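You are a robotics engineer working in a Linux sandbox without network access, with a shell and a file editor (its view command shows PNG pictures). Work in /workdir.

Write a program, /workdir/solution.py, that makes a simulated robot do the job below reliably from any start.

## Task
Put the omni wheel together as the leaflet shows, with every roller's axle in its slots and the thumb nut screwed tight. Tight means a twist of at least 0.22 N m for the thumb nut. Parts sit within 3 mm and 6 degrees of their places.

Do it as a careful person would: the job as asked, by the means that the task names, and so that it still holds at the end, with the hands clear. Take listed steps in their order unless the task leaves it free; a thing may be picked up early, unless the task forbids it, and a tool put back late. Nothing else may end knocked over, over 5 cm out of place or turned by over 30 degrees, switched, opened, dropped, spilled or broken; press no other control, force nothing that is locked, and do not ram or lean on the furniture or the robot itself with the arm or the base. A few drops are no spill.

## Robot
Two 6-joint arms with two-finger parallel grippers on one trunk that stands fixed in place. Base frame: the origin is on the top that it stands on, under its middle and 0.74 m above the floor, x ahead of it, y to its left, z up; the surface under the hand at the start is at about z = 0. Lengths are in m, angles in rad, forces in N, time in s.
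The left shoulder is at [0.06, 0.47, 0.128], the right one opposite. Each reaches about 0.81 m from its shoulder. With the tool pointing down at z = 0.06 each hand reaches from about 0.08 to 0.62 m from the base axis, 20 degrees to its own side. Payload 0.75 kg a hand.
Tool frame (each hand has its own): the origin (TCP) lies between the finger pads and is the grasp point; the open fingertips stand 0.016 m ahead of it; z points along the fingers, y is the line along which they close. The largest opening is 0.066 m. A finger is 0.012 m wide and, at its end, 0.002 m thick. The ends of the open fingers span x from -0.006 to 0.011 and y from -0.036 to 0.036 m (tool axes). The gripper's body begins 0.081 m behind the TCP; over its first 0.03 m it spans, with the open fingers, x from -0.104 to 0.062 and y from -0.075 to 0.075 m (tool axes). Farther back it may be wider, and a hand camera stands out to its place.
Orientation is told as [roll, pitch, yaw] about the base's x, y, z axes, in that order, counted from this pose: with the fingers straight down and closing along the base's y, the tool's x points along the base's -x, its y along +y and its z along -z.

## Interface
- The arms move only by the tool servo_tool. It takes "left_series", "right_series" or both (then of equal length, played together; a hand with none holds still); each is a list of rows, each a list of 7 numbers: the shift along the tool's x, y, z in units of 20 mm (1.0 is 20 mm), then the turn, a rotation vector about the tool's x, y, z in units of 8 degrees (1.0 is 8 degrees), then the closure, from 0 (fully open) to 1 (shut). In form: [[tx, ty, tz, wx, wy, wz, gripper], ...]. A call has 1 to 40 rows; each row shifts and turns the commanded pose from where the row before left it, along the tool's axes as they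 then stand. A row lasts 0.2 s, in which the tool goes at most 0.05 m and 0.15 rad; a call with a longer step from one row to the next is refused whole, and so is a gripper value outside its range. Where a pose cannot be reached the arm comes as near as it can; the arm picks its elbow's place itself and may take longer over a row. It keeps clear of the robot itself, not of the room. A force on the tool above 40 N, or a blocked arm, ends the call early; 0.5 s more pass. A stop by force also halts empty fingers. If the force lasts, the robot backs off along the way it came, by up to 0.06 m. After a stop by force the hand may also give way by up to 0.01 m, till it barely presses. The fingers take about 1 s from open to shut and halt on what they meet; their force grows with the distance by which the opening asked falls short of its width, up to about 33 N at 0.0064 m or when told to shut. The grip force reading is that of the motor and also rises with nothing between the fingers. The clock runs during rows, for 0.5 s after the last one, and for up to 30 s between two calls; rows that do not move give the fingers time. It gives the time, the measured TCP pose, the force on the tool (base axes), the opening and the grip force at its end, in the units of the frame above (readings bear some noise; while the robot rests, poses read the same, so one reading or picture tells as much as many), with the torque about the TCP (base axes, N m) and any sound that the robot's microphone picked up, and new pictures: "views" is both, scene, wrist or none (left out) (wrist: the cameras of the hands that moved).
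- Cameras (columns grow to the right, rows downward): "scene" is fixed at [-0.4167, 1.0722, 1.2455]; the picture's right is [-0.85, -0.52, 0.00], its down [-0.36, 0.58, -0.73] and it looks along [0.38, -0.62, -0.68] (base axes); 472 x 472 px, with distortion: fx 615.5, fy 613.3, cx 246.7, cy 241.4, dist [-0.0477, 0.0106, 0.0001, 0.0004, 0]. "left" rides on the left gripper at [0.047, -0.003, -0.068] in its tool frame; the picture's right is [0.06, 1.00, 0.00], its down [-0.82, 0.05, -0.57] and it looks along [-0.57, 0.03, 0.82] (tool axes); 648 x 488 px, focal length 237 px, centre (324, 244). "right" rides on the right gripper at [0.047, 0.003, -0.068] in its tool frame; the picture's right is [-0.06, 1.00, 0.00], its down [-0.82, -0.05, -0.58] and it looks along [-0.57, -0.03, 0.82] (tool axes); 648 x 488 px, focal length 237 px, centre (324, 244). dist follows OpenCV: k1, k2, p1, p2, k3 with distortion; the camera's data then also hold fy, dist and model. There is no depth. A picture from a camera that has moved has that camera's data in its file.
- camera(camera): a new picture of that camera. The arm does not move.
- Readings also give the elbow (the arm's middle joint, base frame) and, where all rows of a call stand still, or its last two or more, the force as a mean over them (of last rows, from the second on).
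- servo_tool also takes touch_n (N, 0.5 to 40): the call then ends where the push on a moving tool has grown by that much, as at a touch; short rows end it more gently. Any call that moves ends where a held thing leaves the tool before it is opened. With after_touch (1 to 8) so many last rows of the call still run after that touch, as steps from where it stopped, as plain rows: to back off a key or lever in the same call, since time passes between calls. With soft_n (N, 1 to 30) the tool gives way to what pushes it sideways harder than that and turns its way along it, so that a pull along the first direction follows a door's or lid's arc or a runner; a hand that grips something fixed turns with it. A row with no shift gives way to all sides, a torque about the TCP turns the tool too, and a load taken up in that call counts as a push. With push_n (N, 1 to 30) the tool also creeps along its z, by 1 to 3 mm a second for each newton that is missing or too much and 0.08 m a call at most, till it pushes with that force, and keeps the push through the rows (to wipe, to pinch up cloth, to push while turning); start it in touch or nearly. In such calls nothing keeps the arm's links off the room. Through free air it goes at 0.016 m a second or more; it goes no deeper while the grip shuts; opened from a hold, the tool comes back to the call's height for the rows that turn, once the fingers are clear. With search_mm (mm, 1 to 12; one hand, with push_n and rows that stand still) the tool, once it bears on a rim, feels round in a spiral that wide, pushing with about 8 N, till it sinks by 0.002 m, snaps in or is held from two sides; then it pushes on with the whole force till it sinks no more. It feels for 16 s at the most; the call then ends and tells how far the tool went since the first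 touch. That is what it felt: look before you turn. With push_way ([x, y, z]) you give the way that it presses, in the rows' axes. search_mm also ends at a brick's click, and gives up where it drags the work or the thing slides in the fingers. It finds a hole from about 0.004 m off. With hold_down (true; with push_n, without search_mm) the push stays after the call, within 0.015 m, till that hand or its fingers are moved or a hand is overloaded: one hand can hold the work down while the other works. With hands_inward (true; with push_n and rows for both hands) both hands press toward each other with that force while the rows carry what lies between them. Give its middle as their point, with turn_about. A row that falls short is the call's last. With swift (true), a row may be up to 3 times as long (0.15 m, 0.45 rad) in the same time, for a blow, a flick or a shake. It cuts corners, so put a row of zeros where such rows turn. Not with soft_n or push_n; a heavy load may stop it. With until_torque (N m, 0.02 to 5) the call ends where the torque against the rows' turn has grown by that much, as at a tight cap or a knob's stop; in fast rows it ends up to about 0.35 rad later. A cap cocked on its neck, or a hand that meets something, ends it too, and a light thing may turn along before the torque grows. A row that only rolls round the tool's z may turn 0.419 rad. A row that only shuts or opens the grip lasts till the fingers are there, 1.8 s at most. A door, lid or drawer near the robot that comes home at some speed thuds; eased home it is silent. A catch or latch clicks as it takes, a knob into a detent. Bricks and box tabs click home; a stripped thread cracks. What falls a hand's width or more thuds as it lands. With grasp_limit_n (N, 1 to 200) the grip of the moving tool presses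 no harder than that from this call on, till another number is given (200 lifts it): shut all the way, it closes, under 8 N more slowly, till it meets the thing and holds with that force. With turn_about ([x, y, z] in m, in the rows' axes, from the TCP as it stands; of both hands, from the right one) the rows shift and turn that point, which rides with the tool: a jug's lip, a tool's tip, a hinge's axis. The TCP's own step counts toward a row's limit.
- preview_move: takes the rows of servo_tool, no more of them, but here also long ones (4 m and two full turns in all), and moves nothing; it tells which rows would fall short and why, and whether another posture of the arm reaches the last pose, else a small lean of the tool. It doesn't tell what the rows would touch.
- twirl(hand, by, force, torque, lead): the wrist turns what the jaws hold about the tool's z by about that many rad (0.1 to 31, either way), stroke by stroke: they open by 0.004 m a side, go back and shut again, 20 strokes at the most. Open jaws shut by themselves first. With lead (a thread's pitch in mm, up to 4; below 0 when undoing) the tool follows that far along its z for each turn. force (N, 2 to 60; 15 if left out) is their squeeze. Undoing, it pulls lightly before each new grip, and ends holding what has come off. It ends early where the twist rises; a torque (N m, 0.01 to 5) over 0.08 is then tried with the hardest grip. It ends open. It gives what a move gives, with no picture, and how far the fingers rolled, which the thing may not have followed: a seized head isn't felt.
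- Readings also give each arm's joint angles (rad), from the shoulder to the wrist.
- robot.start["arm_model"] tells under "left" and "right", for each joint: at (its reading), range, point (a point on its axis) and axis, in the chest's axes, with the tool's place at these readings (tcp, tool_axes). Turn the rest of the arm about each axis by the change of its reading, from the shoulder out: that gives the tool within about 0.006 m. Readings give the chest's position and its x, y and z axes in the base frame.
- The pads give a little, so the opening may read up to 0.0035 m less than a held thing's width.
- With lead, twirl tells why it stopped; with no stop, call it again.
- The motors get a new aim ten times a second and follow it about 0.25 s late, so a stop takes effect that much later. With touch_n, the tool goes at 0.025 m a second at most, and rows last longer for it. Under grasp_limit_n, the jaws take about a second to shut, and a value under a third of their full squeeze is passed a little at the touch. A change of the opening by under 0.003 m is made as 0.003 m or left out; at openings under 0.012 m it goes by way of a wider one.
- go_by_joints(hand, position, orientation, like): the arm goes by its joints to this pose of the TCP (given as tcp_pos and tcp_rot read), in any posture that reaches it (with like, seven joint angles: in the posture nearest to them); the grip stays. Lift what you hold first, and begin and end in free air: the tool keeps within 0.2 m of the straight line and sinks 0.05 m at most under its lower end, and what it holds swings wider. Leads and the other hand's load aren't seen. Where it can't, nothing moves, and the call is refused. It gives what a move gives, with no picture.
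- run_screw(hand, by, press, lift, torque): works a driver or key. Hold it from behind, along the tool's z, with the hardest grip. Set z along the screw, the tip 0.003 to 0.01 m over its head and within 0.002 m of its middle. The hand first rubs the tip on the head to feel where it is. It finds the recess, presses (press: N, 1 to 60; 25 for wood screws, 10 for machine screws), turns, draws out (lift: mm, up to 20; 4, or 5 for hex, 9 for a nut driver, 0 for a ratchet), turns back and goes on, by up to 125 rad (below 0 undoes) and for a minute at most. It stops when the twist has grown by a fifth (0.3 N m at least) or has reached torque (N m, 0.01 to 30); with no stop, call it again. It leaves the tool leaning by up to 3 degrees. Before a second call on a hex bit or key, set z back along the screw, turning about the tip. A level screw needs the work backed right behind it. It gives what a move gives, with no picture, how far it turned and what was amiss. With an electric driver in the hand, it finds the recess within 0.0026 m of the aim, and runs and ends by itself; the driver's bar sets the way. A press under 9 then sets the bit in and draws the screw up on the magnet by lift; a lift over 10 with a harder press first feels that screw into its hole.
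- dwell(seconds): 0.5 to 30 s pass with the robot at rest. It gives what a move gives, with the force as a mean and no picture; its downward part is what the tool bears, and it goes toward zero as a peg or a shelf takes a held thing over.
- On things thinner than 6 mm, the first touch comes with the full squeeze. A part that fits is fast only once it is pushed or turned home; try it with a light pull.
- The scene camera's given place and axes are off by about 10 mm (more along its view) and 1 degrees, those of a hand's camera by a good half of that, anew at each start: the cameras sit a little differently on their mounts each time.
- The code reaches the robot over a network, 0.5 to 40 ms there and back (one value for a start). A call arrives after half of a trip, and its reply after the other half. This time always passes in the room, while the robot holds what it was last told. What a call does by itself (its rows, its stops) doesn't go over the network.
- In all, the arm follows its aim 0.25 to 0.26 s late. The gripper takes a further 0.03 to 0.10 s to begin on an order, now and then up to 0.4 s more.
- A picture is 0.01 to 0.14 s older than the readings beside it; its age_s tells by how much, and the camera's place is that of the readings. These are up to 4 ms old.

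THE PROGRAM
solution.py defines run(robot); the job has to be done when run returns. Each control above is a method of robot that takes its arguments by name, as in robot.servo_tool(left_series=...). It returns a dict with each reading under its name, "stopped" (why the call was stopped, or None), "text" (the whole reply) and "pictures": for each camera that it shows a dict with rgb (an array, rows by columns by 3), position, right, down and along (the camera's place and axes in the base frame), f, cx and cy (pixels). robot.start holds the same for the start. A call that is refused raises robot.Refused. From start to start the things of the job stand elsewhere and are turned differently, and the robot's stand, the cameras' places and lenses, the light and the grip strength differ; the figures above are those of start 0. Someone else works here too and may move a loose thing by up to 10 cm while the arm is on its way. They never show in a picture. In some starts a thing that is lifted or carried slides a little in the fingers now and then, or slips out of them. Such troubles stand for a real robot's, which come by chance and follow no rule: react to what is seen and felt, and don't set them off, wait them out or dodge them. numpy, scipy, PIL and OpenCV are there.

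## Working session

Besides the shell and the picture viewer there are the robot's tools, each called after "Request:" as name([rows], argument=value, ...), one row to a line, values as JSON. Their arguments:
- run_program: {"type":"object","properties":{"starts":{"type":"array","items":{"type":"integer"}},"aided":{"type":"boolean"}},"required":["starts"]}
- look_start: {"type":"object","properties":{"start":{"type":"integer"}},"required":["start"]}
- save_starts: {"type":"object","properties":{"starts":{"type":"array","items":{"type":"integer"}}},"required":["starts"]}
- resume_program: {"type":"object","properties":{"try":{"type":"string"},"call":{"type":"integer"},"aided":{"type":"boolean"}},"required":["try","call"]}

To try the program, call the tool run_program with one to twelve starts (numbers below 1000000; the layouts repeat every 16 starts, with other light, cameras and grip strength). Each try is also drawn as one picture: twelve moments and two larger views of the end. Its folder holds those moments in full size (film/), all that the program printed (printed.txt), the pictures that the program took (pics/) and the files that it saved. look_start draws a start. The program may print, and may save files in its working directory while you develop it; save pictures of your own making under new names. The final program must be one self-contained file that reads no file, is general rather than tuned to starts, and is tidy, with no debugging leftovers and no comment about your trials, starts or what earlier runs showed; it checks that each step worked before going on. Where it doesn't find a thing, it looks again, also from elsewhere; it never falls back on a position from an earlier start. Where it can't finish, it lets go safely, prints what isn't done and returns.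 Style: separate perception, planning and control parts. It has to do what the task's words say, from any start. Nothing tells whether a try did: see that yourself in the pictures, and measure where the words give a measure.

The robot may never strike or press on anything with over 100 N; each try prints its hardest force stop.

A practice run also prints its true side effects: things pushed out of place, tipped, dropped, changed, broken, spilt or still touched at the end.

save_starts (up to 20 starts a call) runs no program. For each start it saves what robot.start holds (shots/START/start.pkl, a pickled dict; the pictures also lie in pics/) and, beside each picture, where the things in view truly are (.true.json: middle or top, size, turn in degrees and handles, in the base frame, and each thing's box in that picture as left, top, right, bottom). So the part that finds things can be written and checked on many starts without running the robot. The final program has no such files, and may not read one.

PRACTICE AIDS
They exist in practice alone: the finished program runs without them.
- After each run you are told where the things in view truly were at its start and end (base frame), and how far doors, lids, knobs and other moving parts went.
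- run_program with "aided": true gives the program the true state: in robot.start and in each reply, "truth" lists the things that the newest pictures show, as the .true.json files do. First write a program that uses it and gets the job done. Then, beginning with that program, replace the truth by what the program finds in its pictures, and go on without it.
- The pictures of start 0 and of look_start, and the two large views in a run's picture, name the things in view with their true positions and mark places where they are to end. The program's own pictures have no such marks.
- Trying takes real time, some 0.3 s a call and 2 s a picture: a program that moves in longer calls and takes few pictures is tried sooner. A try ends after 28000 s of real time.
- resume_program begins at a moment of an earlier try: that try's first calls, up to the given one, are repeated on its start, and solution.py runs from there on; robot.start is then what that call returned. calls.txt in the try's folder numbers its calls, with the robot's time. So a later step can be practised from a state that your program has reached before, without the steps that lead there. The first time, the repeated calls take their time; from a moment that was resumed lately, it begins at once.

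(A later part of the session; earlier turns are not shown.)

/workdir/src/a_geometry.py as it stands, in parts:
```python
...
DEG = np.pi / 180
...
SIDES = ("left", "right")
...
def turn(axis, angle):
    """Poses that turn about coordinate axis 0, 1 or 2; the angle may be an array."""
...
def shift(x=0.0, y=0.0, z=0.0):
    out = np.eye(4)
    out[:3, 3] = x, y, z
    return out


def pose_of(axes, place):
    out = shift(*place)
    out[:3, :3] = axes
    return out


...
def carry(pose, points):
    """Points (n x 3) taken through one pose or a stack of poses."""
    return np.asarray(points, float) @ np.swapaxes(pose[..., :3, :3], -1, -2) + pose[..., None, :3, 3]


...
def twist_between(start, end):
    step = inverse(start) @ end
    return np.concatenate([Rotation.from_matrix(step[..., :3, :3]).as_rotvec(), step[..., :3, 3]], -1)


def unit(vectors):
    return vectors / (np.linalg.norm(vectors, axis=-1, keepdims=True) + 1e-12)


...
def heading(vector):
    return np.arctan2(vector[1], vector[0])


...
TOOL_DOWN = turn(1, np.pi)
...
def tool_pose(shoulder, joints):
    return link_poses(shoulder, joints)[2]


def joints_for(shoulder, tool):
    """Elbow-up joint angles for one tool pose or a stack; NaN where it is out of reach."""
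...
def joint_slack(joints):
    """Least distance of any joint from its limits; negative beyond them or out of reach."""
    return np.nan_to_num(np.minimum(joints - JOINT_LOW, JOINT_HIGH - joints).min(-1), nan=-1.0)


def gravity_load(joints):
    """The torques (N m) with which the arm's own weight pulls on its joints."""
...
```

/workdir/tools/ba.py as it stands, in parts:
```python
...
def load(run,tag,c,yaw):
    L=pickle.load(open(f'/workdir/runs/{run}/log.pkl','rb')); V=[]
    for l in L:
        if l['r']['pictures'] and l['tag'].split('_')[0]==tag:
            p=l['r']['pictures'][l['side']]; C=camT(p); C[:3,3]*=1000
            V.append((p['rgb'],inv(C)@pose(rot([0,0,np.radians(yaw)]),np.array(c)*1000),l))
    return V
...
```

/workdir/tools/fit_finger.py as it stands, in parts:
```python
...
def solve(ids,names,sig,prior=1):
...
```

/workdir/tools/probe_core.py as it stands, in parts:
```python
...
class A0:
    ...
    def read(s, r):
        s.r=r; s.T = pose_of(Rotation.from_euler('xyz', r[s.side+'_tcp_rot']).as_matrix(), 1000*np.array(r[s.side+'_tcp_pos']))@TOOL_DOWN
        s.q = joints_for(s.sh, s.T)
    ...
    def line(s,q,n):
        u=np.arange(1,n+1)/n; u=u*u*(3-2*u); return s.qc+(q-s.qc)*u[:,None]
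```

Request:
run_program(starts=[0,3,5,7], aided=true)

```text
start 0: the program ran to its end; ended at 383 s after 83 calls; force stops 0; side effects: none; picture: runs/007_start0/film.png
truly, at the start (base frame, m): wheel hub middle [0.317, -0.014, 0.042], turned -173.0 degrees; blue hub plate middle [0.287, 0.349, 0.021], turned 148.0 degrees; black hub plate middle [0.08, -0.213, 0.012], turned -62.0 degrees; roller middle [0.214, 0.187, 0.021], turned 4.0 degrees; roller middle [0.272, 0.191, 0.021], turned 4.0 degrees; roller middle [0.329, 0.194, 0.021], turned 4.0 degrees; roller middle [0.388, 0.198, 0.021], turned -176.0 degrees; roller middle [0.446, 0.201, 0.021], turned -176.0 degrees; roller middle [0.215, -0.169, 0.021], turned 2.0 degrees; roller middle [0.273, -0.167, 0.021], turned 2.0 degrees; roller middle [0.331, -0.164, 0.021], turned 2.0 degrees; roller middle [0.39, -0.162, 0.021], turned -178.0 degrees; roller middle [0.448, -0.16, 0.021], turned -178.0 degrees; thumb nut middle [0.32, -0.253, 0.007], turned -168.0 degrees; roller holder middle [0.33, 0.194, 0.011], turned -86.0 degrees; roller holder middle [0.331, -0.164, 0.011], turned -88.0 degrees
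truly, at the end (base frame, m): wheel hub middle [0.317, -0.014, 0.042], turned -173.0 degrees; blue hub plate middle [0.287, 0.349, 0.021], turned 148.0 degrees; black hub plate middle [0.08, -0.213, 0.012], turned -62.0 degrees; roller middle [0.214, 0.187, 0.021], turned 4.0 degrees; roller middle [0.272, 0.191, 0.021], turned 4.0 degrees; roller middle [0.329, 0.194, 0.021], turned 4.0 degrees; roller middle [0.388, 0.198, 0.021], turned -176.0 degrees; roller middle [0.446, 0.201, 0.021], turned -176.0 degrees; roller middle [0.215, -0.169, 0.021], turned 2.0 degrees; roller middle [0.273, -0.167, 0.021], turned 2.0 degrees; roller middle [0.331, -0.164, 0.021], turned 2.0 degrees; roller middle [0.39, -0.162, 0.021], turned -178.0 degrees; roller middle [0.448, -0.16, 0.021], turned -178.0 degrees; thumb nut middle [0.32, -0.253, 0.007], turned -168.0 degrees; roller holder middle [0.33, 0.194, 0.011], turned -86.0 degrees; roller holder middle [0.331, -0.164, 0.011], turned -88.0 degrees

start 3: the program ran to its end; ended at 384 s after 83 calls; force stops 0; side effects: none; picture: runs/007_start3/film.png
truly, at the start (base frame, m): wheel hub middle [0.271, 0.03, 0.042], turned 69.0 degrees; blue hub plate middle [0.337, 0.447, 0.021], turned 51.0 degrees; black hub plate middle [0.141, -0.314, 0.012], turned -110.0 degrees; roller middle [0.149, 0.243, 0.021], turned 0.0 degrees; roller middle [0.207, 0.243, 0.021], turned 0.0 degrees; roller middle [0.265, 0.243, 0.021], turned 0.0 degrees; roller middle [0.324, 0.242, 0.021], turned 180.0 degrees; roller middle [0.382, 0.242, 0.021], turned 180.0 degrees; roller middle [0.123, -0.156, 0.021], turned 10.0 degrees; roller middle [0.18, -0.146, 0.021], turned 10.0 degrees; roller middle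 [0.237, -0.136, 0.021], turned 10.0 degrees; roller middle [0.295, -0.125, 0.021], turned -170.0 degrees; roller middle [0.352, -0.115, 0.021], turned -170.0 degrees; thumb nut middle [0.294, -0.347, 0.007], turned -62.0 degrees; roller holder middle [0.238, -0.135, 0.011], turned -80.0 degrees; wheel leaflet middle [0.564, -0.045, 0.133], turned -90.0 degrees
truly, at the end (base frame, m): wheel hub middle [0.271, 0.03, 0.042], turned 69.0 degrees; blue hub plate middle [0.337, 0.447, 0.021], turned 51.0 degrees; black hub plate middle [0.141, -0.314, 0.012], turned -110.0 degrees; roller middle [0.149, 0.243, 0.021], turned 0.0 degrees; roller middle [0.207, 0.243, 0.021], turned 0.0 degrees; roller middle [0.265, 0.243, 0.021], turned 0.0 degrees; roller middle [0.324, 0.242, 0.021], turned 180.0 degrees; roller middle [0.382, 0.242, 0.021], turned 180.0 degrees; roller middle [0.123, -0.156, 0.021], turned 10.0 degrees; roller middle [0.18, -0.146, 0.021], turned 10.0 degrees; roller middle [0.237, -0.136, 0.021], turned 10.0 degrees; roller middle [0.295, -0.125, 0.021], turned -170.0 degrees; roller middle [0.352, -0.115, 0.021], turned -170.0 degrees; thumb nut middle [0.294, -0.347, 0.007], turned -62.0 degrees; roller holder middle [0.238, -0.135, 0.011], turned -80.0 degrees; roller holder middle [0.265, 0.243, 0.011], turned -90.0 degrees

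start 5: the program ran to its end; ended at 386 s after 83 calls; force stops 0; side effects: none; picture: runs/007_start5/film.png
truly, at the start (base frame, m): wheel hub middle [0.324, 0.035, 0.042], turned 171.0 degrees; blue hub plate middle [0.234, 0.404, 0.021], turned 28.0 degrees; black hub plate middle [0.37, -0.349, 0.012], turned -61.0 degrees; roller middle [0.211, 0.187, 0.021], turned 9.0 degrees; roller middle [0.268, 0.196, 0.021], turned 9.0 degrees; roller middle [0.326, 0.205, 0.021], turned 9.0 degrees; roller middle [0.384, 0.214, 0.021], turned -171.0 degrees; roller middle [0.441, 0.224, 0.021], turned -171.0 degrees; roller middle [0.226, -0.117, 0.021], turned -1.0 degrees; roller middle [0.284, -0.118, 0.021], turned -1.0 degrees; roller middle [0.342, -0.119, 0.021], turned -1.0 degrees; roller middle [0.4, -0.12, 0.021], turned 179.0 degrees; roller middle [0.458, -0.121, 0.021], turned 179.0 degrees; thumb nut middle [0.071, -0.094, 0.007], turned -46.0 degrees; roller holder middle [0.342, -0.119, 0.011], turned -91.0 degrees; roller holder middle [0.326, 0.205, 0.011], turned -81.0 degrees
truly, at the end (base frame, m): wheel hub middle [0.324, 0.035, 0.042], turned 171.0 degrees; blue hub plate middle [0.234, 0.404, 0.021], turned 28.0 degrees; black hub plate middle [0.37, -0.349, 0.012], turned -61.0 degrees; roller middle [0.211, 0.187, 0.021], turned 9.0 degrees; roller middle [0.268, 0.196, 0.021], turned 9.0 degrees; roller middle [0.326, 0.205, 0.021], turned 9.0 degrees; roller middle [0.384, 0.214, 0.021], turned -171.0 degrees; roller middle [0.441, 0.224, 0.021], turned -171.0 degrees; roller middle [0.226, -0.117, 0.021], turned -1.0 degrees; roller middle [0.284, -0.118, 0.021], turned -1.0 degrees; roller middle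 [0.342, -0.119, 0.021], turned -1.0 degrees; roller middle [0.4, -0.12, 0.021], turned 179.0 degrees; roller middle [0.458, -0.121, 0.021], turned 179.0 degrees; thumb nut middle [0.071, -0.094, 0.007], turned -46.0 degrees; roller holder middle [0.326, 0.205, 0.011], turned -81.0 degrees; roller holder middle [0.342, -0.119, 0.011], turned -91.0 degrees

start 7: the program ran to its end; ended at 384 s after 83 calls; force stops 0; side effects: none; picture: runs/007_start7/film.png
truly, at the start (base frame, m): wheel hub middle [0.195, 0.051, 0.042], turned 33.0 degrees; blue hub plate middle [0.25, 0.407, 0.021], turned 6.0 degrees; black hub plate middle [0.129, -0.304, 0.012], turned 68.0 degrees; roller middle [0.072, 0.232, 0.021], turned -6.0 degrees; roller middle [0.129, 0.227, 0.021], turned -6.0 degrees; roller middle [0.187, 0.221, 0.021], turned -6.0 degrees; roller middle [0.246, 0.215, 0.021], turned 174.0 degrees; roller middle [0.303, 0.209, 0.021], turned 174.0 degrees; roller middle [0.17, -0.119, 0.021], turned 8.0 degrees; roller middle [0.228, -0.111, 0.021], turned 8.0 degrees; roller middle [0.285, -0.104, 0.021], turned 8.0 degrees; roller middle [0.344, -0.096, 0.021], turned -172.0 degrees; roller middle [0.401, -0.088, 0.021], turned -172.0 degrees; thumb nut middle [0.487, -0.19, 0.007], turned -25.0 degrees; roller holder middle [0.286, -0.104, 0.011], turned -82.0 degrees; wheel leaflet middle [0.552, 0.074, 0.133], turned -91.0 degrees
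truly, at the end (base frame, m): wheel hub middle [0.195, 0.051, 0.042], turned 33.0 degrees; blue hub plate middle [0.25, 0.407, 0.021], turned 6.0 degrees; black hub plate middle [0.129, -0.304, 0.012], turned 68.0 degrees; roller middle [0.072, 0.232, 0.021], turned -6.0 degrees; roller middle [0.129, 0.227, 0.021], turned -6.0 degrees; roller middle [0.187, 0.221, 0.021], turned -6.0 degrees; roller middle [0.246, 0.215, 0.021], turned 174.0 degrees; roller middle [0.303, 0.209, 0.021], turned 174.0 degrees; roller middle [0.17, -0.119, 0.021], turned 8.0 degrees; roller middle [0.344, -0.096, 0.021], turned -172.0 degrees; roller middle [0.401, -0.088, 0.021], turned -172.0 degrees; thumb nut middle [0.487, -0.19, 0.007], turned -25.0 degrees; roller holder middle [0.188, 0.221, 0.011], turned -96.0 degrees; roller holder middle [0.286, -0.104, 0.011], turned -82.0 degrees; wheel leaflet middle [0.571, 0.084, 0.133], turned -96.0 degrees
```

```bash
cd /workdir; cat > tools/fric3.py <<'E'
import sys,pickle,glob; sys.path.insert(0,'/workdir/tools')
exec(open('/workdir/src/a_geometry.py').read())
from PIL import Image, ImageDraw
np.set_printoptions(precision=2,suppress=True,linewidth=200)
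D=[d+(f,) for f in sorted(glob.glob('/workdir/runs/007_*/D.pkl')) for d in pickle.load(open(f,'rb'))]
tag=np.array([d[0] for d in D]); q0,qc,q1=[np.array([d[k] for d in D])*1000 for k in (2,3,4)]; dt=np.array([d[5] for d in D]); G=gravity_load(q1/1000)
grp=np.array([d[-1][-12:-6]+d[1][0] for d in D])
im=Image.new('RGB',(1200,500),'white'); dr=ImageDraw.Draw(im)
for j in range(6):
    m=(tag!='creep')&(abs(q1-q0)[:,j]>4); s=np.sign(q1-q0)[m,j]; e=(qc-q1)[m,j]; g=G[m,j]
    A=np.c_[g,s,s*abs(g),np.ones(len(s))]; k=np.linalg.lstsq(A,e,rcond=1e-3)[0]; print('j',j,'move: sag,band,band/g,const',k,'rms',(e-A@k).std().round(2),m.sum(), 'by group',np.array([np.mean(((e-A@k)*s)[grp[m]==x]) for x in sorted(set(grp))]))
    c=tag=='creep'; e0=(qc-q0)[c,j]; d=(q1-q0)[c,j]; A=np.c_[e0,G[c,j],np.ones(c.sum())]; w=np.ones(c.sum())
    for _ in range(10): k2=np.linalg.lstsq(A*w[:,None],d*w,rcond=1e-3)[0]; w=1/np.sqrt(1+((d-A@k2)/.7)**2)
    print('    creep gain %.2f sag %.2f const %.2f med %.2f'%(k2[0],-k2[1]/k2[0],-k2[2]/k2[0],np.median(abs(d-A@k2))),dt[c].mean())
    x=e0+k2[1]/k2[0]*G[c,j]; ox=100+200*j; sx=80/abs(x).max()
    dr.line([ox-90,125,ox+90,125],fill='grey'); dr.line([ox,20,ox,230],fill='grey'); dr.text((ox-90,5),'creep j%d xmax %.0f'%(j,abs(x).max()),fill='black')
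    for a,b in zip(x,d): dr.ellipse([ox+a*sx-1,125-b*sx-1,ox+a*sx+1,125-b*sx+1],fill='blue')
    x=(qc-q0)[tag=='near',j]-k[0]*G[tag=='near',j]; y=(qc-q1)[tag=='near',j]-k[0]*G[tag=='near',j]; sx=90/abs(x).max(); sy=100/abs(y).max()
    dr.line([ox-90,375,ox+90,375],fill='grey'); dr.line([ox,270,ox,480],fill='grey'); dr.text((ox-90,255),'xmax %.0f ymax %.0f'%(abs(x).max(),abs(y).max()),fill='black')
    for a,b in zip(x,y): dr.ellipse([ox+a*sx-1,375-b*sy-1,ox+a*sx+1,375-b*sy+1],fill='red')
im.save('/workdir/view/a.png')
E
python tools/fric3.py; cat runs/007_*/printed.txt | head
```

```text
j 0 move: sag,band,band/g,const [ 0.    2.29  0.   -0.23] rms 2.49 270 by group [-0.05 -0.65 -0.12  0.49 -0.3  -0.52  1.15  0.08]
    creep gain 0.25 sag -0.00 const -0.11 med 0.65 5.522222222222223
j 1 move: sag,band,band/g,const [-3.13  6.28  1.82 -0.77] rms 3.62 252 by group [-1.41  1.75  0.56 -0.   -0.79 -0.61  1.33 -0.48]
    creep gain 0.10 sag -2.41 const 0.60 med 0.55 5.522222222222223
j 2 move: sag,band,band/g,const [-3.33  1.56  1.29  6.95] rms 3.87 257 by group [ 0.12  0.81  0.14  0.12 -1.12  0.49 -1.06  0.73]
    creep gain 0.45 sag -3.32 const 7.33 med 1.11 5.522222222222223
j 3 move: sag,band,band/g,const [-9.38  1.93  3.08  0.35] rms 2.37 279 by group [ 0.08 -0.74  0.45 -0.17 -0.41  0.04  0.62  0.16]
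    creep gain 0.15 sag -15.68 const 0.43 med 0.82 5.522222222222223
j 4 move: sag,band,band/g,const [-5.42  3.56 -3.92 -0.28] rms 3.12 282 by group [ 0.21 -0.57  0.71 -0.06  0.32  0.17 -0.66 -0.11]
    creep gain 0.35 sag -1.52 const -0.59 med 1.05 5.522222222222223
j 5 move: sag,band,band/g,const [0.   3.03 0.   0.54] rms 3.72 287 by group [-0.34 -0.52 -0.44  0.12  0.14  1.03  1.1  -1.1 ]
    creep gain 0.06 sag -0.00 const 2.93 med 1.03 5.522222222222223
```

View /workdir/view/a.png

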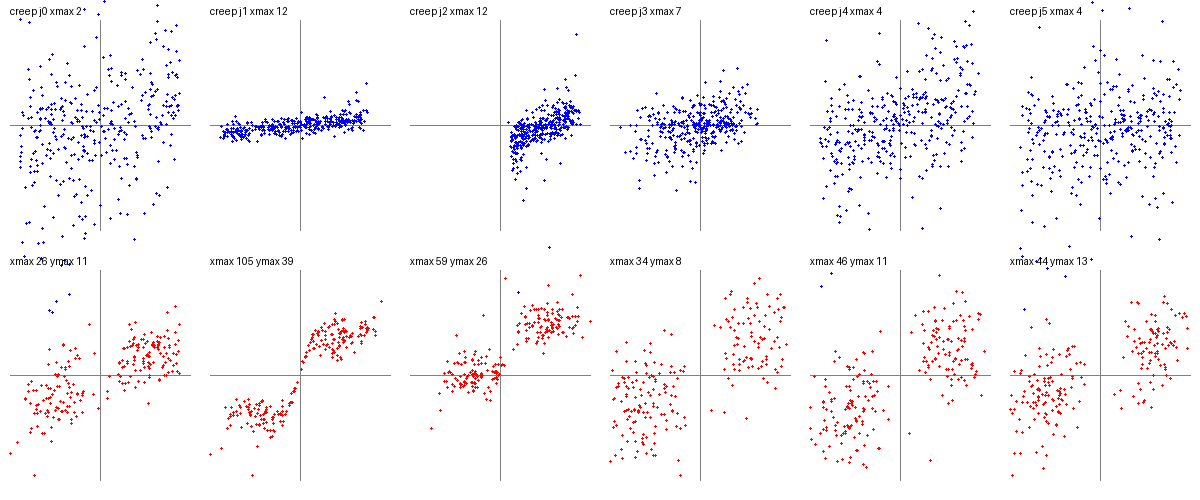

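```bash
cd /workdir/tools; python calib_test.py 2>&1 | cut -c1-260; ls ../runs/005_start2/pics | head -8; head -8 ../runs/005_start2/calls.txt; python - <<'E'
import pickle,numpy as np
from PIL import Image
L=pickle.load(open('/workdir/runs/005_start2/log.pkl','rb'))
l=[l for l in L if l['r']['pictures']][0]; import glob
for f in sorted(glob.glob('/workdir/runs/005_start2/pics/*.png'))[:6]:
    a=np.array(Image.open(f).convert('RGB')); b=l['r']['pictures'][l['side']]['rgb']; print(f,a.shape==b.shape and (a==b).all())
print(l['r']['text'])
E
```

```text
[[0.0595, -0.8168, -0.5738, 0.0469], [0.9982, 0.0487, 0.0343, -0.0028], [-0.0, -0.5749, 0.8183, -0.0689], [0.0, 0.0, 0.0, 1.0]] [0.33 0.27 0.15]
he+obj
 rms mm [1.36 2.05 1.91] deg [0.47 0.74 0.3 ]
  off deg [ 0.  0.  0.  0. -0.  0.] comp [-0.  0. -0.  0. -0.  0.] he [-0.37 -0.74  0.22] [ 2.18 -2.46 -0.26] obj [-3.91 -7.78 -1.7   2.68 -1.53 -2.86] bl [ 0. -0. -0.  0. -0. -0.] sin [ 0.  0.  0.  0. -0.  0. -0.  0. -0.  0. -0.  0.]
+offsets
 rms mm [0.14 0.14 0.19] deg [0.05 0.04 0.02]
  off deg [-0.72 -0.15  0.24 -0.05  1.69 -0.29] comp [ 0.  0. -0. -0.  0. -0.] he [-0.34 -0.56 -0.05] [ 2.01 -3.02 -1.29] obj [-3.62  4.11 11.34 -6.92  2.82  9.93] bl [0. 0. 0. 0. 0. 0.] sin [0. 0. 0. 0. 0. 0. 0. 0. 0. 0. 0. 0.]
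+compliance
 rms mm [0.13 0.15 0.18] deg [0.06 0.04 0.02]
  off deg [-0.72 -0.01  0.13 -0.05  1.75 -0.29] comp [ 0.   -0.01 -0.01  0.04  0.12 -0.  ] he [-0.36 -0.56 -0.04] [ 2.01 -3.15 -1.08] obj [-3.41  3.74 11.25 -6.49  2.77  9.81] bl [0. 0. 0. 0. 0. 0.] sin [ 0.  0.  0.  0.  0.  0.  0.  0.  0.  0. -0.  0.]
+backlash
 rms mm [0.13 0.15 0.18] deg [0.06 0.04 0.02]
  off deg [-0.72 -0.    0.06 -0.05  1.76 -0.29] comp [-0.   -0.01 -0.    0.1   0.09  0.  ] he [-0.36 -0.56 -0.04] [ 2.02 -3.16 -1.07] obj [-3.4   3.73 11.22 -6.47  2.77  9.79] bl [-0.   -0.    0.06 -0.01  0.01  0.  ] sin [0. 0. 0. 0. 0. 0. 0. 0. 0. 0. 0. 0.]
+sin
 rms mm [0.13 0.13 0.19] deg [0.07 0.04 0.03]
  off deg [-0.63 -0.11  0.16 -0.19  1.89 -0.29] comp [-0.    0.07 -0.07  0.83  0.27  0.  ] he [-0.36 -0.56 -0.04] [ 2.02 -2.83 -1.51] obj [-2.94  3.55 11.9  -6.4   2.18  7.45] bl [-0.   -0.11  0.16  0.    0.02 -0.  ] sin [-0.19 -0.51  0.05  0.64 -0.13 -0.02  0
000_left.json
000_left.png
000_right.json
000_right.png
000_scene.json
000_scene.png
003_right.json
003_right.png
1 2.6 s servo_tool
2 4.1 s servo_tool
3 5.6 s servo_tool
4 7.4 s servo_tool
5 9.1 s servo_tool
6 11.0 s servo_tool
7 12.8 s servo_tool
8 14.7 s servo_tool
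/workdir/runs/005_start2/pics/000_left.png False
/workdir/runs/005_start2/pics/000_right.png False
/workdir/runs/005_start2/pics/000_scene.png False
/workdir/runs/005_start2/pics/003_right.png True
/workdir/runs/005_start2/pics/005_right.png False
/workdir/runs/005_start2/pics/006_right.png False
time_s: 5.6
left_tcp_pos: [0.3632, 0.3044, 0.2535]
left_tcp_rot: [0.007, 0.009, 0.0]
left_ft_force: [-3.9, 1.8, -3.8]
left_mean force: [-4.07, 2.19, -3.71]
left_ft_torque: [-0.17, -0.27, 0.0]
left_gripper_width: 0.0659
left_finger_force: 0.0
left_joint angles: [0.501, -0.037, 0.0, 1.531, -0.002, 1.66, 0.499]
left_elbow: [0.1021, 0.447, 0.43]
right_tcp_pos: [0.2026, -0.2998, 0.1233]
right_tcp_rot: [0.014, 0.576, 0.307]
right_ft_force: [0.8, -0.3, 3.0]
right_mean force: [1.44, -0.37, 3.93]
right_ft_torque: [0.05, -0.28, 0.02]
right_gripper_width: 0.0659
right_finger_force: 0.0
right_joint angles: [0.681, -0.024, 0.0, 2.075, 0.215, 1.63, 0.33]
right_elbow: [0.1009, -0.4369, 0.4288]
right joints allow a turn about the tool's z of: [2.618, -3.316]
chest position: [-0.0001, -0.0, 0.128]
chest axes: [[1.0, 0.0, 0.0], [0.0, 1.0, 0.0], [0.0, 0.0, 1.0]]
```

```bash
cd /workdir/src && cat > b_parts.py <<'E'
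# ======================================================================================
# Models of the parts; each has its own axis as z, and a star has a pocket on its x axis
# ======================================================================================

STEP = 72 * DEG                    # from one pocket to the next
RIM, CORE = 64.0, 25.0
SPOKE_HALF, POCKET_HALF = 6.4, 18.6
SLOT_RADIUS, SLOT_HALF, SLOT_END, SLOT_DEPTH = 52.0, 2.83, 25.1, 5.4
BARREL, BARREL_END, BARREL_HALF = 14.0, 11.35, 17.9
AXLE, AXLE_HALF = 2.45, 24.5
HUB_TOP, POST_RADIUS, POST_TOP, STUD_TOP = 18.25, 7.95, 71.15, 84.1
BLUE_STEP, BLUE_TOP, BLUE_BOSS = 11.2, 29.55, 40.65
BLACK_TOP, BLACK_BOSS = 11.3, 23.4
BORE = 8.2
NUT_RADIUS, NUT_COLLAR, NUT_TOP = 17.0, 4.0, 14.0
HOLDER_SEAT = 21.0                 # height of a roller's axis in its holder


def stroke(start, end, count):
    """Points and directions along a straight edge, short of its corners."""
    start, end = np.array(start, float), np.array(end, float)
    margin = min(0.25, 0.8 / np.linalg.norm(end - start))
    share = margin + (1 - 2 * margin) * (np.arange(count) + 0.5) / count
    return np.c_[start + np.outer(share, end - start), np.tile(unit(end - start), (count, 1))]


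def ring(radius, z, count, start=0.0, end=2 * np.pi):
    """Points and directions along a level arc."""
    a = start + (end - start) * (np.arange(count) + 0.5) / count
    return np.c_[radius * np.cos(a), radius * np.sin(a), np.full(count, z), -np.sin(a), np.cos(a), 0 * a]


def prism(outline, low, high):
    return np.array([[x, y, z] for x, y in outline for z in (low, high)], float)


def polygon(radius, corners):
    a = np.arange(corners) * 2 * np.pi / corners
    return radius * np.c_[np.cos(a), np.sin(a)]


class Shape:
    """A rigid part: sharp edges, round flanks (rows of z, radius, slope) and convex blocks."""

    def __init__(self, edges, blocks, flanks=()):
        self.edges = np.vstack(edges)
        self.flanks = np.vstack([np.empty((0, 3)), *flanks])
        faces = [np.unique(ConvexHull(block).equations.round(5), axis=0) for block in blocks]
        self.faces = np.vstack(faces)
        self.first_face = np.cumsum([0] + [len(f) for f in faces[:-1]])

    def contour(self, eye):
        """Edge points and directions, with the outlines of the round flanks as seen from the eye."""
        z, radius, slope = self.flanks.T
        swing = np.arccos(np.clip((radius + slope * (eye[2] - z)) / max(np.hypot(*eye[:2]), 1e-6), -1, 1))
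        rows = [self.edges]
        for a in (heading(eye) + swing, heading(eye) - swing):
            c, s = np.cos(a), np.sin(a)
            rows.append(np.c_[radius * c, radius * s, z, slope * c, slope * s, np.ones_like(z)])
        rows = np.vstack(rows)
        return rows[:, :3], rows[:, 3:]

    def hides(self, points, eye, grow):
        """Which points lie behind the part, grown by a margin, as seen from the eye."""
        here = points @ self.faces[:, :3].T + self.faces[:, 3] - grow
        there = self.faces[:, :3] @ eye + self.faces[:, 3] - grow
        with np.errstate(divide="ignore", invalid="ignore"):
            crossing = here / (here - there)
        enter = np.where(here > 0, np.where(there > 0, np.inf, crossing), 0.0)
        leave = np.where((here <= 0) & (there > 0), crossing, 1.0)
        return (np.maximum.reduceat(enter, self.first_face, 1)
                < np.minimum.reduceat(leave, self.first_face, 1)).any(1)


def flank(radius, low, high, count):
    return np.c_[np.linspace(low, high, count), np.full(count, radius), np.zeros(count)]


def star(low, high, slotted, twist=0.0):
    """Edges and blocks of a five-spoked star."""
    along = np.array([np.cos(STEP / 2), np.sin(STEP / 2)])
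    across = np.array([along[1], -along[0]]) * SPOKE_HALF
    root = along * np.sqrt(CORE ** 2 - SPOKE_HALF ** 2) + across
    neck = along * (POCKET_HALF - across[1]) / along[1] + across
    tip = np.array([np.sqrt(RIM ** 2 - POCKET_HALF ** 2), POCKET_HALF])
    half = [stroke([*tip, low], [*tip, high], 3)]
    for z in (low, high):
        half += [ring(CORE, z, 2, 0, heading(root)), stroke([*root, z], [*neck, z], 5),
                 ring(RIM, z, 7, heading(tip) + 0.01, STEP / 2)]
        if slotted and z == high:
            inner, outer = SLOT_RADIUS - SLOT_HALF, SLOT_RADIUS + SLOT_HALF
            path = [neck, (inner, POCKET_HALF), (inner, SLOT_END), (outer, SLOT_END), (outer, POCKET_HALF), tip]
            half += [stroke([*a, z], [*b, z], n) for a, b, n in zip(path, path[1:], (5, 2, 2, 2, 3))]
        else:
            half.append(stroke([*neck, z], [*tip, z], 8))
    half = np.vstack(half)
    sector = np.vstack([half, half * [1, -1, 1, 1, -1, 1]])
    side = np.array([neck, tip, ring(RIM, 0, 1, heading(tip), STEP / 2)[0, :2], along * RIM])
    head = np.vstack([side, 2 * np.outer(side @ along, along) - side])
    stem = [across, -across, neck, neck - 2 * across]
    edges, blocks = [], [prism(polygon(CORE, 15), low, high)]
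    for k in range(5):
        spin = turn(2, twist + k * STEP)
        edges.append(np.c_[carry(spin, sector[:, :3]), carry(spin, sector[:, 3:])])
        blocks += [carry(spin, prism(outline, low, high)) for outline in (head, stem)]
    return edges, blocks


def hub_shape():
    edges, blocks = star(0, HUB_TOP, True)
    edges += [ring(POST_RADIUS, HUB_TOP, 14), ring(5.46, POST_TOP, 10), ring(3.0, STUD_TOP, 8)]
    blocks += [prism(polygon(POST_RADIUS, 12), HUB_TOP, 67.8), prism(polygon(3.9, 8), 67.8, 82.5)]
    return Shape(edges, blocks, [flank(POST_RADIUS, HUB_TOP + 3, 65, 14), flank(3.9, 73, 81, 4)])


def bossed(edges, blocks, radius, low, high):
    edges = edges + [ring(radius, low, 24), ring(radius, high, 28), ring(BORE, high, 16)]
    return Shape(edges, blocks + [prism(polygon(radius, 18), low, high)], [flank(radius, low + 2, high - 2, 3)])


def blue_shape():
    lower, upper = star(0, BLUE_STEP, False, STEP / 2), star(BLUE_STEP, BLUE_TOP, True)
    return bossed(lower[0] + upper[0], lower[1] + upper[1], 15.0, BLUE_TOP, BLUE_BOSS)


def roller_shape():
    bulge = (BARREL - BARREL_END) / BARREL_HALF ** 2
    z = np.linspace(-1, 1, 20) * (BARREL_HALF - 1.5)
    flanks = [np.c_[z, BARREL - bulge * z ** 2, -2 * bulge * z]]
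    edges = []
    for end in (-1, 1):
        edges += [ring(BARREL_END, end * BARREL_HALF, 36), ring(AXLE, end * AXLE_HALF, 8)]
        flanks.append(flank(AXLE, end * (BARREL_HALF + 1.5), end * (AXLE_HALF - 1), 3))
    barrel = np.vstack([prism(polygon(BARREL - bulge * h ** 2, 14), -h, h) for h in (BARREL_HALF, 10.0, 3.0)])
    return Shape(edges, [barrel, prism(polygon(AXLE, 6), -AXLE_HALF, AXLE_HALF)], flanks)


def nut_shape():
    corners = polygon(NUT_RADIUS, 12)
    edges = [stroke([*corners[k - 1], z], [*corners[k], z], 4) for k in range(12) for z in (NUT_COLLAR, NUT_TOP)]
    edges += [stroke([*c, NUT_COLLAR], [*c, NUT_TOP], 3) for c in corners] + [ring(4.2, NUT_TOP, 14)]
    return Shape(edges, [prism(corners, NUT_COLLAR, NUT_TOP)])


SHAPES = {"hub": hub_shape(), "blue": blue_shape(),
          "black": bossed(*star(0, BLACK_TOP, False), 21.0, BLACK_TOP, BLACK_BOSS),
          "roller": roller_shape(), "nut": nut_shape()}

# One finger in the tool's axes, with y counted outward from the inner face of its tip.
FINGER_TIP = 16.0
FINGER_EDGES = np.vstack([stroke((-2.5, 0, 16), (-24.3, 6.05, -45), 30), stroke((7.6, 0, 16), (-2.5, 0, 16), 6),
                          stroke((7.6, 1.43, 16), (15.7, 19.8, -25), 30)])
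FINGER_BLOCKS = (
    np.array([[-2.5, 0, 16], [7.6, 0, 16], [7.6, 1.4, 16], [-2.5, 1.4, 16],
              [-17.2, 4.1, -25], [15.7, 4.1, -25], [15.7, 19.8, -25], [-17.2, 19.8, -25]]),
    np.array([[-17.2, 4.1, -25], [15.7, 4.1, -25], [15.7, 19.8, -25], [-17.2, 19.8, -25],
              [24, 28, -36], [24, 5, -36], [26, 36, -55], [-32, 36, -66], [-32, 8, -66], [26, 8, -55]]))


E
cat > f_control.py <<'E'
# ======================================================================================
# Control
# ======================================================================================

FULL_OPENING = 66.0
MIRROR = {"left": np.array([-1, 1, 1, -1, 1, -1]), "right": np.ones(6)}


def tool_jacobian(shoulder, joints):
    """Twist of the tool for each joint's turn (6 x 6)."""
    nudged = tool_pose(shoulder, joints + 1e-5 * np.eye(6))
    return twist_between(tool_pose(shoulder, joints), nudged).T / 1e-5


def joint_sag(joints):
    """How far the command must lie from a joint to bear its load."""
    return (gravity_load(joints) * [0, -2.7, -3.3, -10, -3, 0] + [0, 0, 7.1, 0, 0, 0]) / 1000


def joint_drag(joints):
    """How far the command must lead a moving joint to overcome its friction."""
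    return (np.abs(gravity_load(joints)) * [0, 1.8, 1.3, 3, 0, 0] + [2.0, 6.0, 1.3, 1.9, 3.0, 3.0]) / 1000


class Arm:
    """One arm with its gripper, driven in terms of the joint angles that it reads."""

    CREEP = np.array([0.25, 0.10, 0.45, 0.15, 0.35, 0.15])      # share of an error made good in a pause
    CREEP_LEAD = np.array([0.6, 0.8, 0.65, 0.8, 0.8, 0.8])      # share of the drag used for it

    def __init__(self, robot, side):
        self.robot, self.side = robot, side
        start = robot.start
        self.shoulder = 1000 * (np.array(start["arm_model"][side]["point"][1]) + start["chest position"])
        self.closure = 0.0
        self.payload = 0.0
        self.read(start)
        self.aim = None
        self.goal = self.joints

    def read(self, reply):
        """Takes the joint angles that agree best with both the joint and the tool readings."""
        side = self.side
        joints = np.delete(reply[side + "_joint angles"], 2) * MIRROR[side]
        axes = Rotation.from_euler("xyz", reply[side + "_tcp_rot"]).as_matrix()
        told = pose_of(axes, 1000 * np.array(reply[side + "_tcp_pos"])) @ TOOL_DOWN
        weight = 1 / np.array([8e-4] * 3 + [0.13] * 3)
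        rows = tool_jacobian(self.shoulder, joints) * weight[:, None]
        miss = twist_between(tool_pose(self.shoulder, joints), told) * weight
        self.joints = joints + np.linalg.solve(rows.T @ rows + np.eye(6) / 5e-4 ** 2, rows.T @ miss)
        self.opening = 1000 * reply[side + "_gripper_width"]
        self.reply = reply

    def sag(self, joints):
        return joint_sag(joints) * (1 + self.payload * np.array([0, 0.7, 2.0, 0, 0, 0]))

    def anchor(self):
        """Gives the servo an absolute command for where the arm stands, so that its aim is known."""
        self.goal = self.joints
        self.aim = self.joints + self.sag(self.joints)
        tool = tool_pose(self.shoulder, self.aim)
        angles = Rotation.from_matrix((tool @ TOOL_DOWN)[:3, :3]).as_euler("xyz")
        try:
            self.read(self.robot.go_by_joints(hand=self.side, position=(tool[:3, 3] / 1000).tolist(),
                                              orientation=angles.tolist()))
        except self.robot.Refused:
            self.aim = self.joints

    def rows(self, aims):
        tools = tool_pose(self.shoulder, np.vstack([self.aim, aims]))
        steps = twist_between(tools[:-1], tools[1:])
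        return np.c_[steps[:, 3:] / 20, steps[:, :3] / (8 * DEG), np.full(len(steps), self.closure)].tolist()

    def play(self, aims, **options):
        """Commands these joint angles, one a row. Returns why the robot stopped, or None."""
        for first in range(0, len(aims), 40):
            part = aims[first:first + 40]
            self.read(self.robot.servo_tool(**{self.side + "_series": self.rows(part)}, **options))
            self.aim = part[-1]
            text = self.reply["text"]
            stop = self.reply["stopped"] or (text if "out of reach" in text or "short" in text else None)
            if stop:
                self.anchor()
                return stop
        return None

    def follow(self, path, speed=150.0, **options):
        """Eases along a path of joint angles that starts at the present ones, leading the friction."""
        if self.aim is None:
            self.anchor()
        tools = tool_pose(self.shoulder, path)
        steps = twist_between(tools[:-1], tools[1:])
        rows = np.maximum(np.linalg.norm(steps[:, 3:], axis=1) / (0.2 * speed),
                          np.linalg.norm(steps[:, :3], axis=1) / 0.085) + 1e-9
        clock = np.r_[0, np.cumsum(rows)]
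        count = int(np.ceil(clock[-1] * 1.15)) + 4
        pace = np.minimum(np.minimum(np.arange(count), np.arange(count)[::-1]) + 1, max(4, count // 8))
        times = np.r_[0, np.cumsum(pace) / pace.sum()] * clock[-1]
        way = np.stack([np.interp(times, clock, joint) for joint in path.T], 1)
        lead = np.clip(np.diff(way, axis=0) / (np.diff(times) / clock[-1])[:, None] / 0.003, -1, 1)
        aims = way[1:] + self.sag(way[1:]) + joint_drag(way[1:]) * lead
        self.goal = path[-1]
        rest = aims[-1] - 0.6 * joint_drag(self.goal) * lead[-1]
        return self.play(np.vstack([aims, aims[-1], aims[-1], rest]), **options)

    def settle(self, goal, gauge, tries=10):
        """Works the joints toward a goal until each row of the gauge, applied to the tool's twist, is within 1."""
        self.goal = goal
        rows = gauge @ tool_jacobian(self.shoulder, goal)
        drag, sag = joint_drag(goal), self.sag(goal)
        for _ in range(tries):
            miss = rows @ (goal - self.joints)
            if np.abs(miss).max() < 1:
                break
            reluctance = np.diag(0.02 / (self.CREEP * drag) ** 2)
            step = np.linalg.solve(rows.T @ rows + reluctance, rows.T @ miss)
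            if np.abs(miss - rows @ step).max() > 1.5:
                step = goal - self.joints
            lead = np.clip(step * (1 / self.CREEP - 1), -self.CREEP_LEAD * drag, self.CREEP_LEAD * drag)
            pause = 22 if np.abs(miss).max() < 6 else 8
            if self.play(np.tile(self.joints + step + sag + lead, (pause, 1))):
                return False
        self.relax()
        return bool(np.abs(rows @ (goal - self.joints)).max() < 1.3)

    def relax(self):
        """Commands the arm so that no joint is urged either way."""
        self.play((self.joints + self.sag(self.joints))[None])

    def grip(self, opening, **options):
        self.closure = float(np.clip(1 - opening / FULL_OPENING, 0, 1))
        self.play(np.tile(self.aim, (4, 1)), **options)

    def picture(self):
        self.read(self.robot.camera(camera=self.side))
        return self.reply["pictures"][self.side]


E
cat > /workdir/tools/dev.py <<'E'
import pickle, time
class Recorder:
    def __init__(s, robot):
        s._r = robot; s.start = robot.start; s.Refused = robot.Refused; s.log = [('start', {}, s._slim(robot.start), 0)]; s.t0=time.time()
    def _slim(s, r):
        r = dict(r); r['pictures'] = {k: {a: b for a, b in v.items() if a != 'rgb'} for k, v in r.get('pictures', {}).items()}; return r
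    def __getattr__(s, name):
        f = getattr(s._r, name)
        def call(**kw):
            r = f(**kw); s.log.append((name, {k: (v if 'series' not in k else len(v)) for k, v in kw.items()}, s._slim(r), time.time()-s.t0)); return r
        return call
    def save(s): pickle.dump(s.log, open('log.pkl', 'wb'))
E
cat > /workdir/tools/probe_survey.py <<'E'
def run(robot):
    robot=Recorder(robot)
    try:
        for side,sg in zip(SIDES,(1,-1)):
            a=Arm(robot,side); q0=a.joints
            for x,y,z,pitch in ((330,200,320,-18),(280,200,310,4),(130,250,300,12)):
                T=shift(x,sg*y,z)@turn(1,pitch*DEG)@TOOL_DOWN
                q=joints_for(a.shoulder,T)
                if joint_slack(q)<0: print('no',q); continue
                s=a.follow(np.linspace(a.joints,q,12)); print(s,np.round(twist_between(T,tool_pose(a.shoulder,a.joints))[3:],1),end=' ')
                a.picture()
            for k,p in enumerate(((200,sg*300,200),(200,sg*300,180),(200,sg*300,200),(230,sg*400,220))):
                T=shift(*p)@TOOL_DOWN; q=joints_for(a.shoulder,T); a.follow(np.linspace(a.joints,q,12),speed=60 if k in (1,2) else 150)
                e=np.round(twist_between(T,tool_pose(a.shoulder,a.joints))[3:],1); t=a.reply['time_s']
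                ok=a.settle(q,np.diag(1/np.array([.3*DEG]*3+([.2,.7,.5] if k%2 else [.7,.2,.5]))))
                print('\n',e,ok,round(a.reply['time_s']-t),np.round(twist_between(T,tool_pose(a.shoulder,a.joints))[3:],2),end=' ')
        print('\nreal',robot.log[-1][3],len(robot.log))
    finally: robot.save()
E
cd /workdir; cat src/a_geometry.py src/b_parts.py src/f_control.py tools/dev.py tools/probe_survey.py > solution.py; python - <<'E'
import sys,time; sys.path.insert(0,'/workdir'); t=time.time()
from solution import *
print(time.time()-t,{k:(len(v.edges),len(v.faces)) for k,v in SHAPES.items()})
for x,y,z,pitch in ((330,200,320,-18),(280,200,310,4),(130,250,300,12)):
    T=shift(x,y,z)@turn(1,pitch*DEG)@TOOL_DOWN; print(T[:3,2].round(2),joints_for(np.array([60,470,128]),T).round(2))
E
```

```text
0.9768960475921631 {'hub': (562, 116), 'blue': (1068, 204), 'black': (538, 112), 'roller': (88, 80), 'nut': (146, 14)}
[ 0.31  0.   -0.95] [-0.91 -0.03  1.32  0.25  1.64 -0.87]
[-0.07  0.   -1.  ] [-0.86  0.03  1.26 -0.06  1.9  -0.87]
[-0.21  0.   -0.98] [-1.1  -0.35  1.7  -0.2   1.88 -1.15]
```

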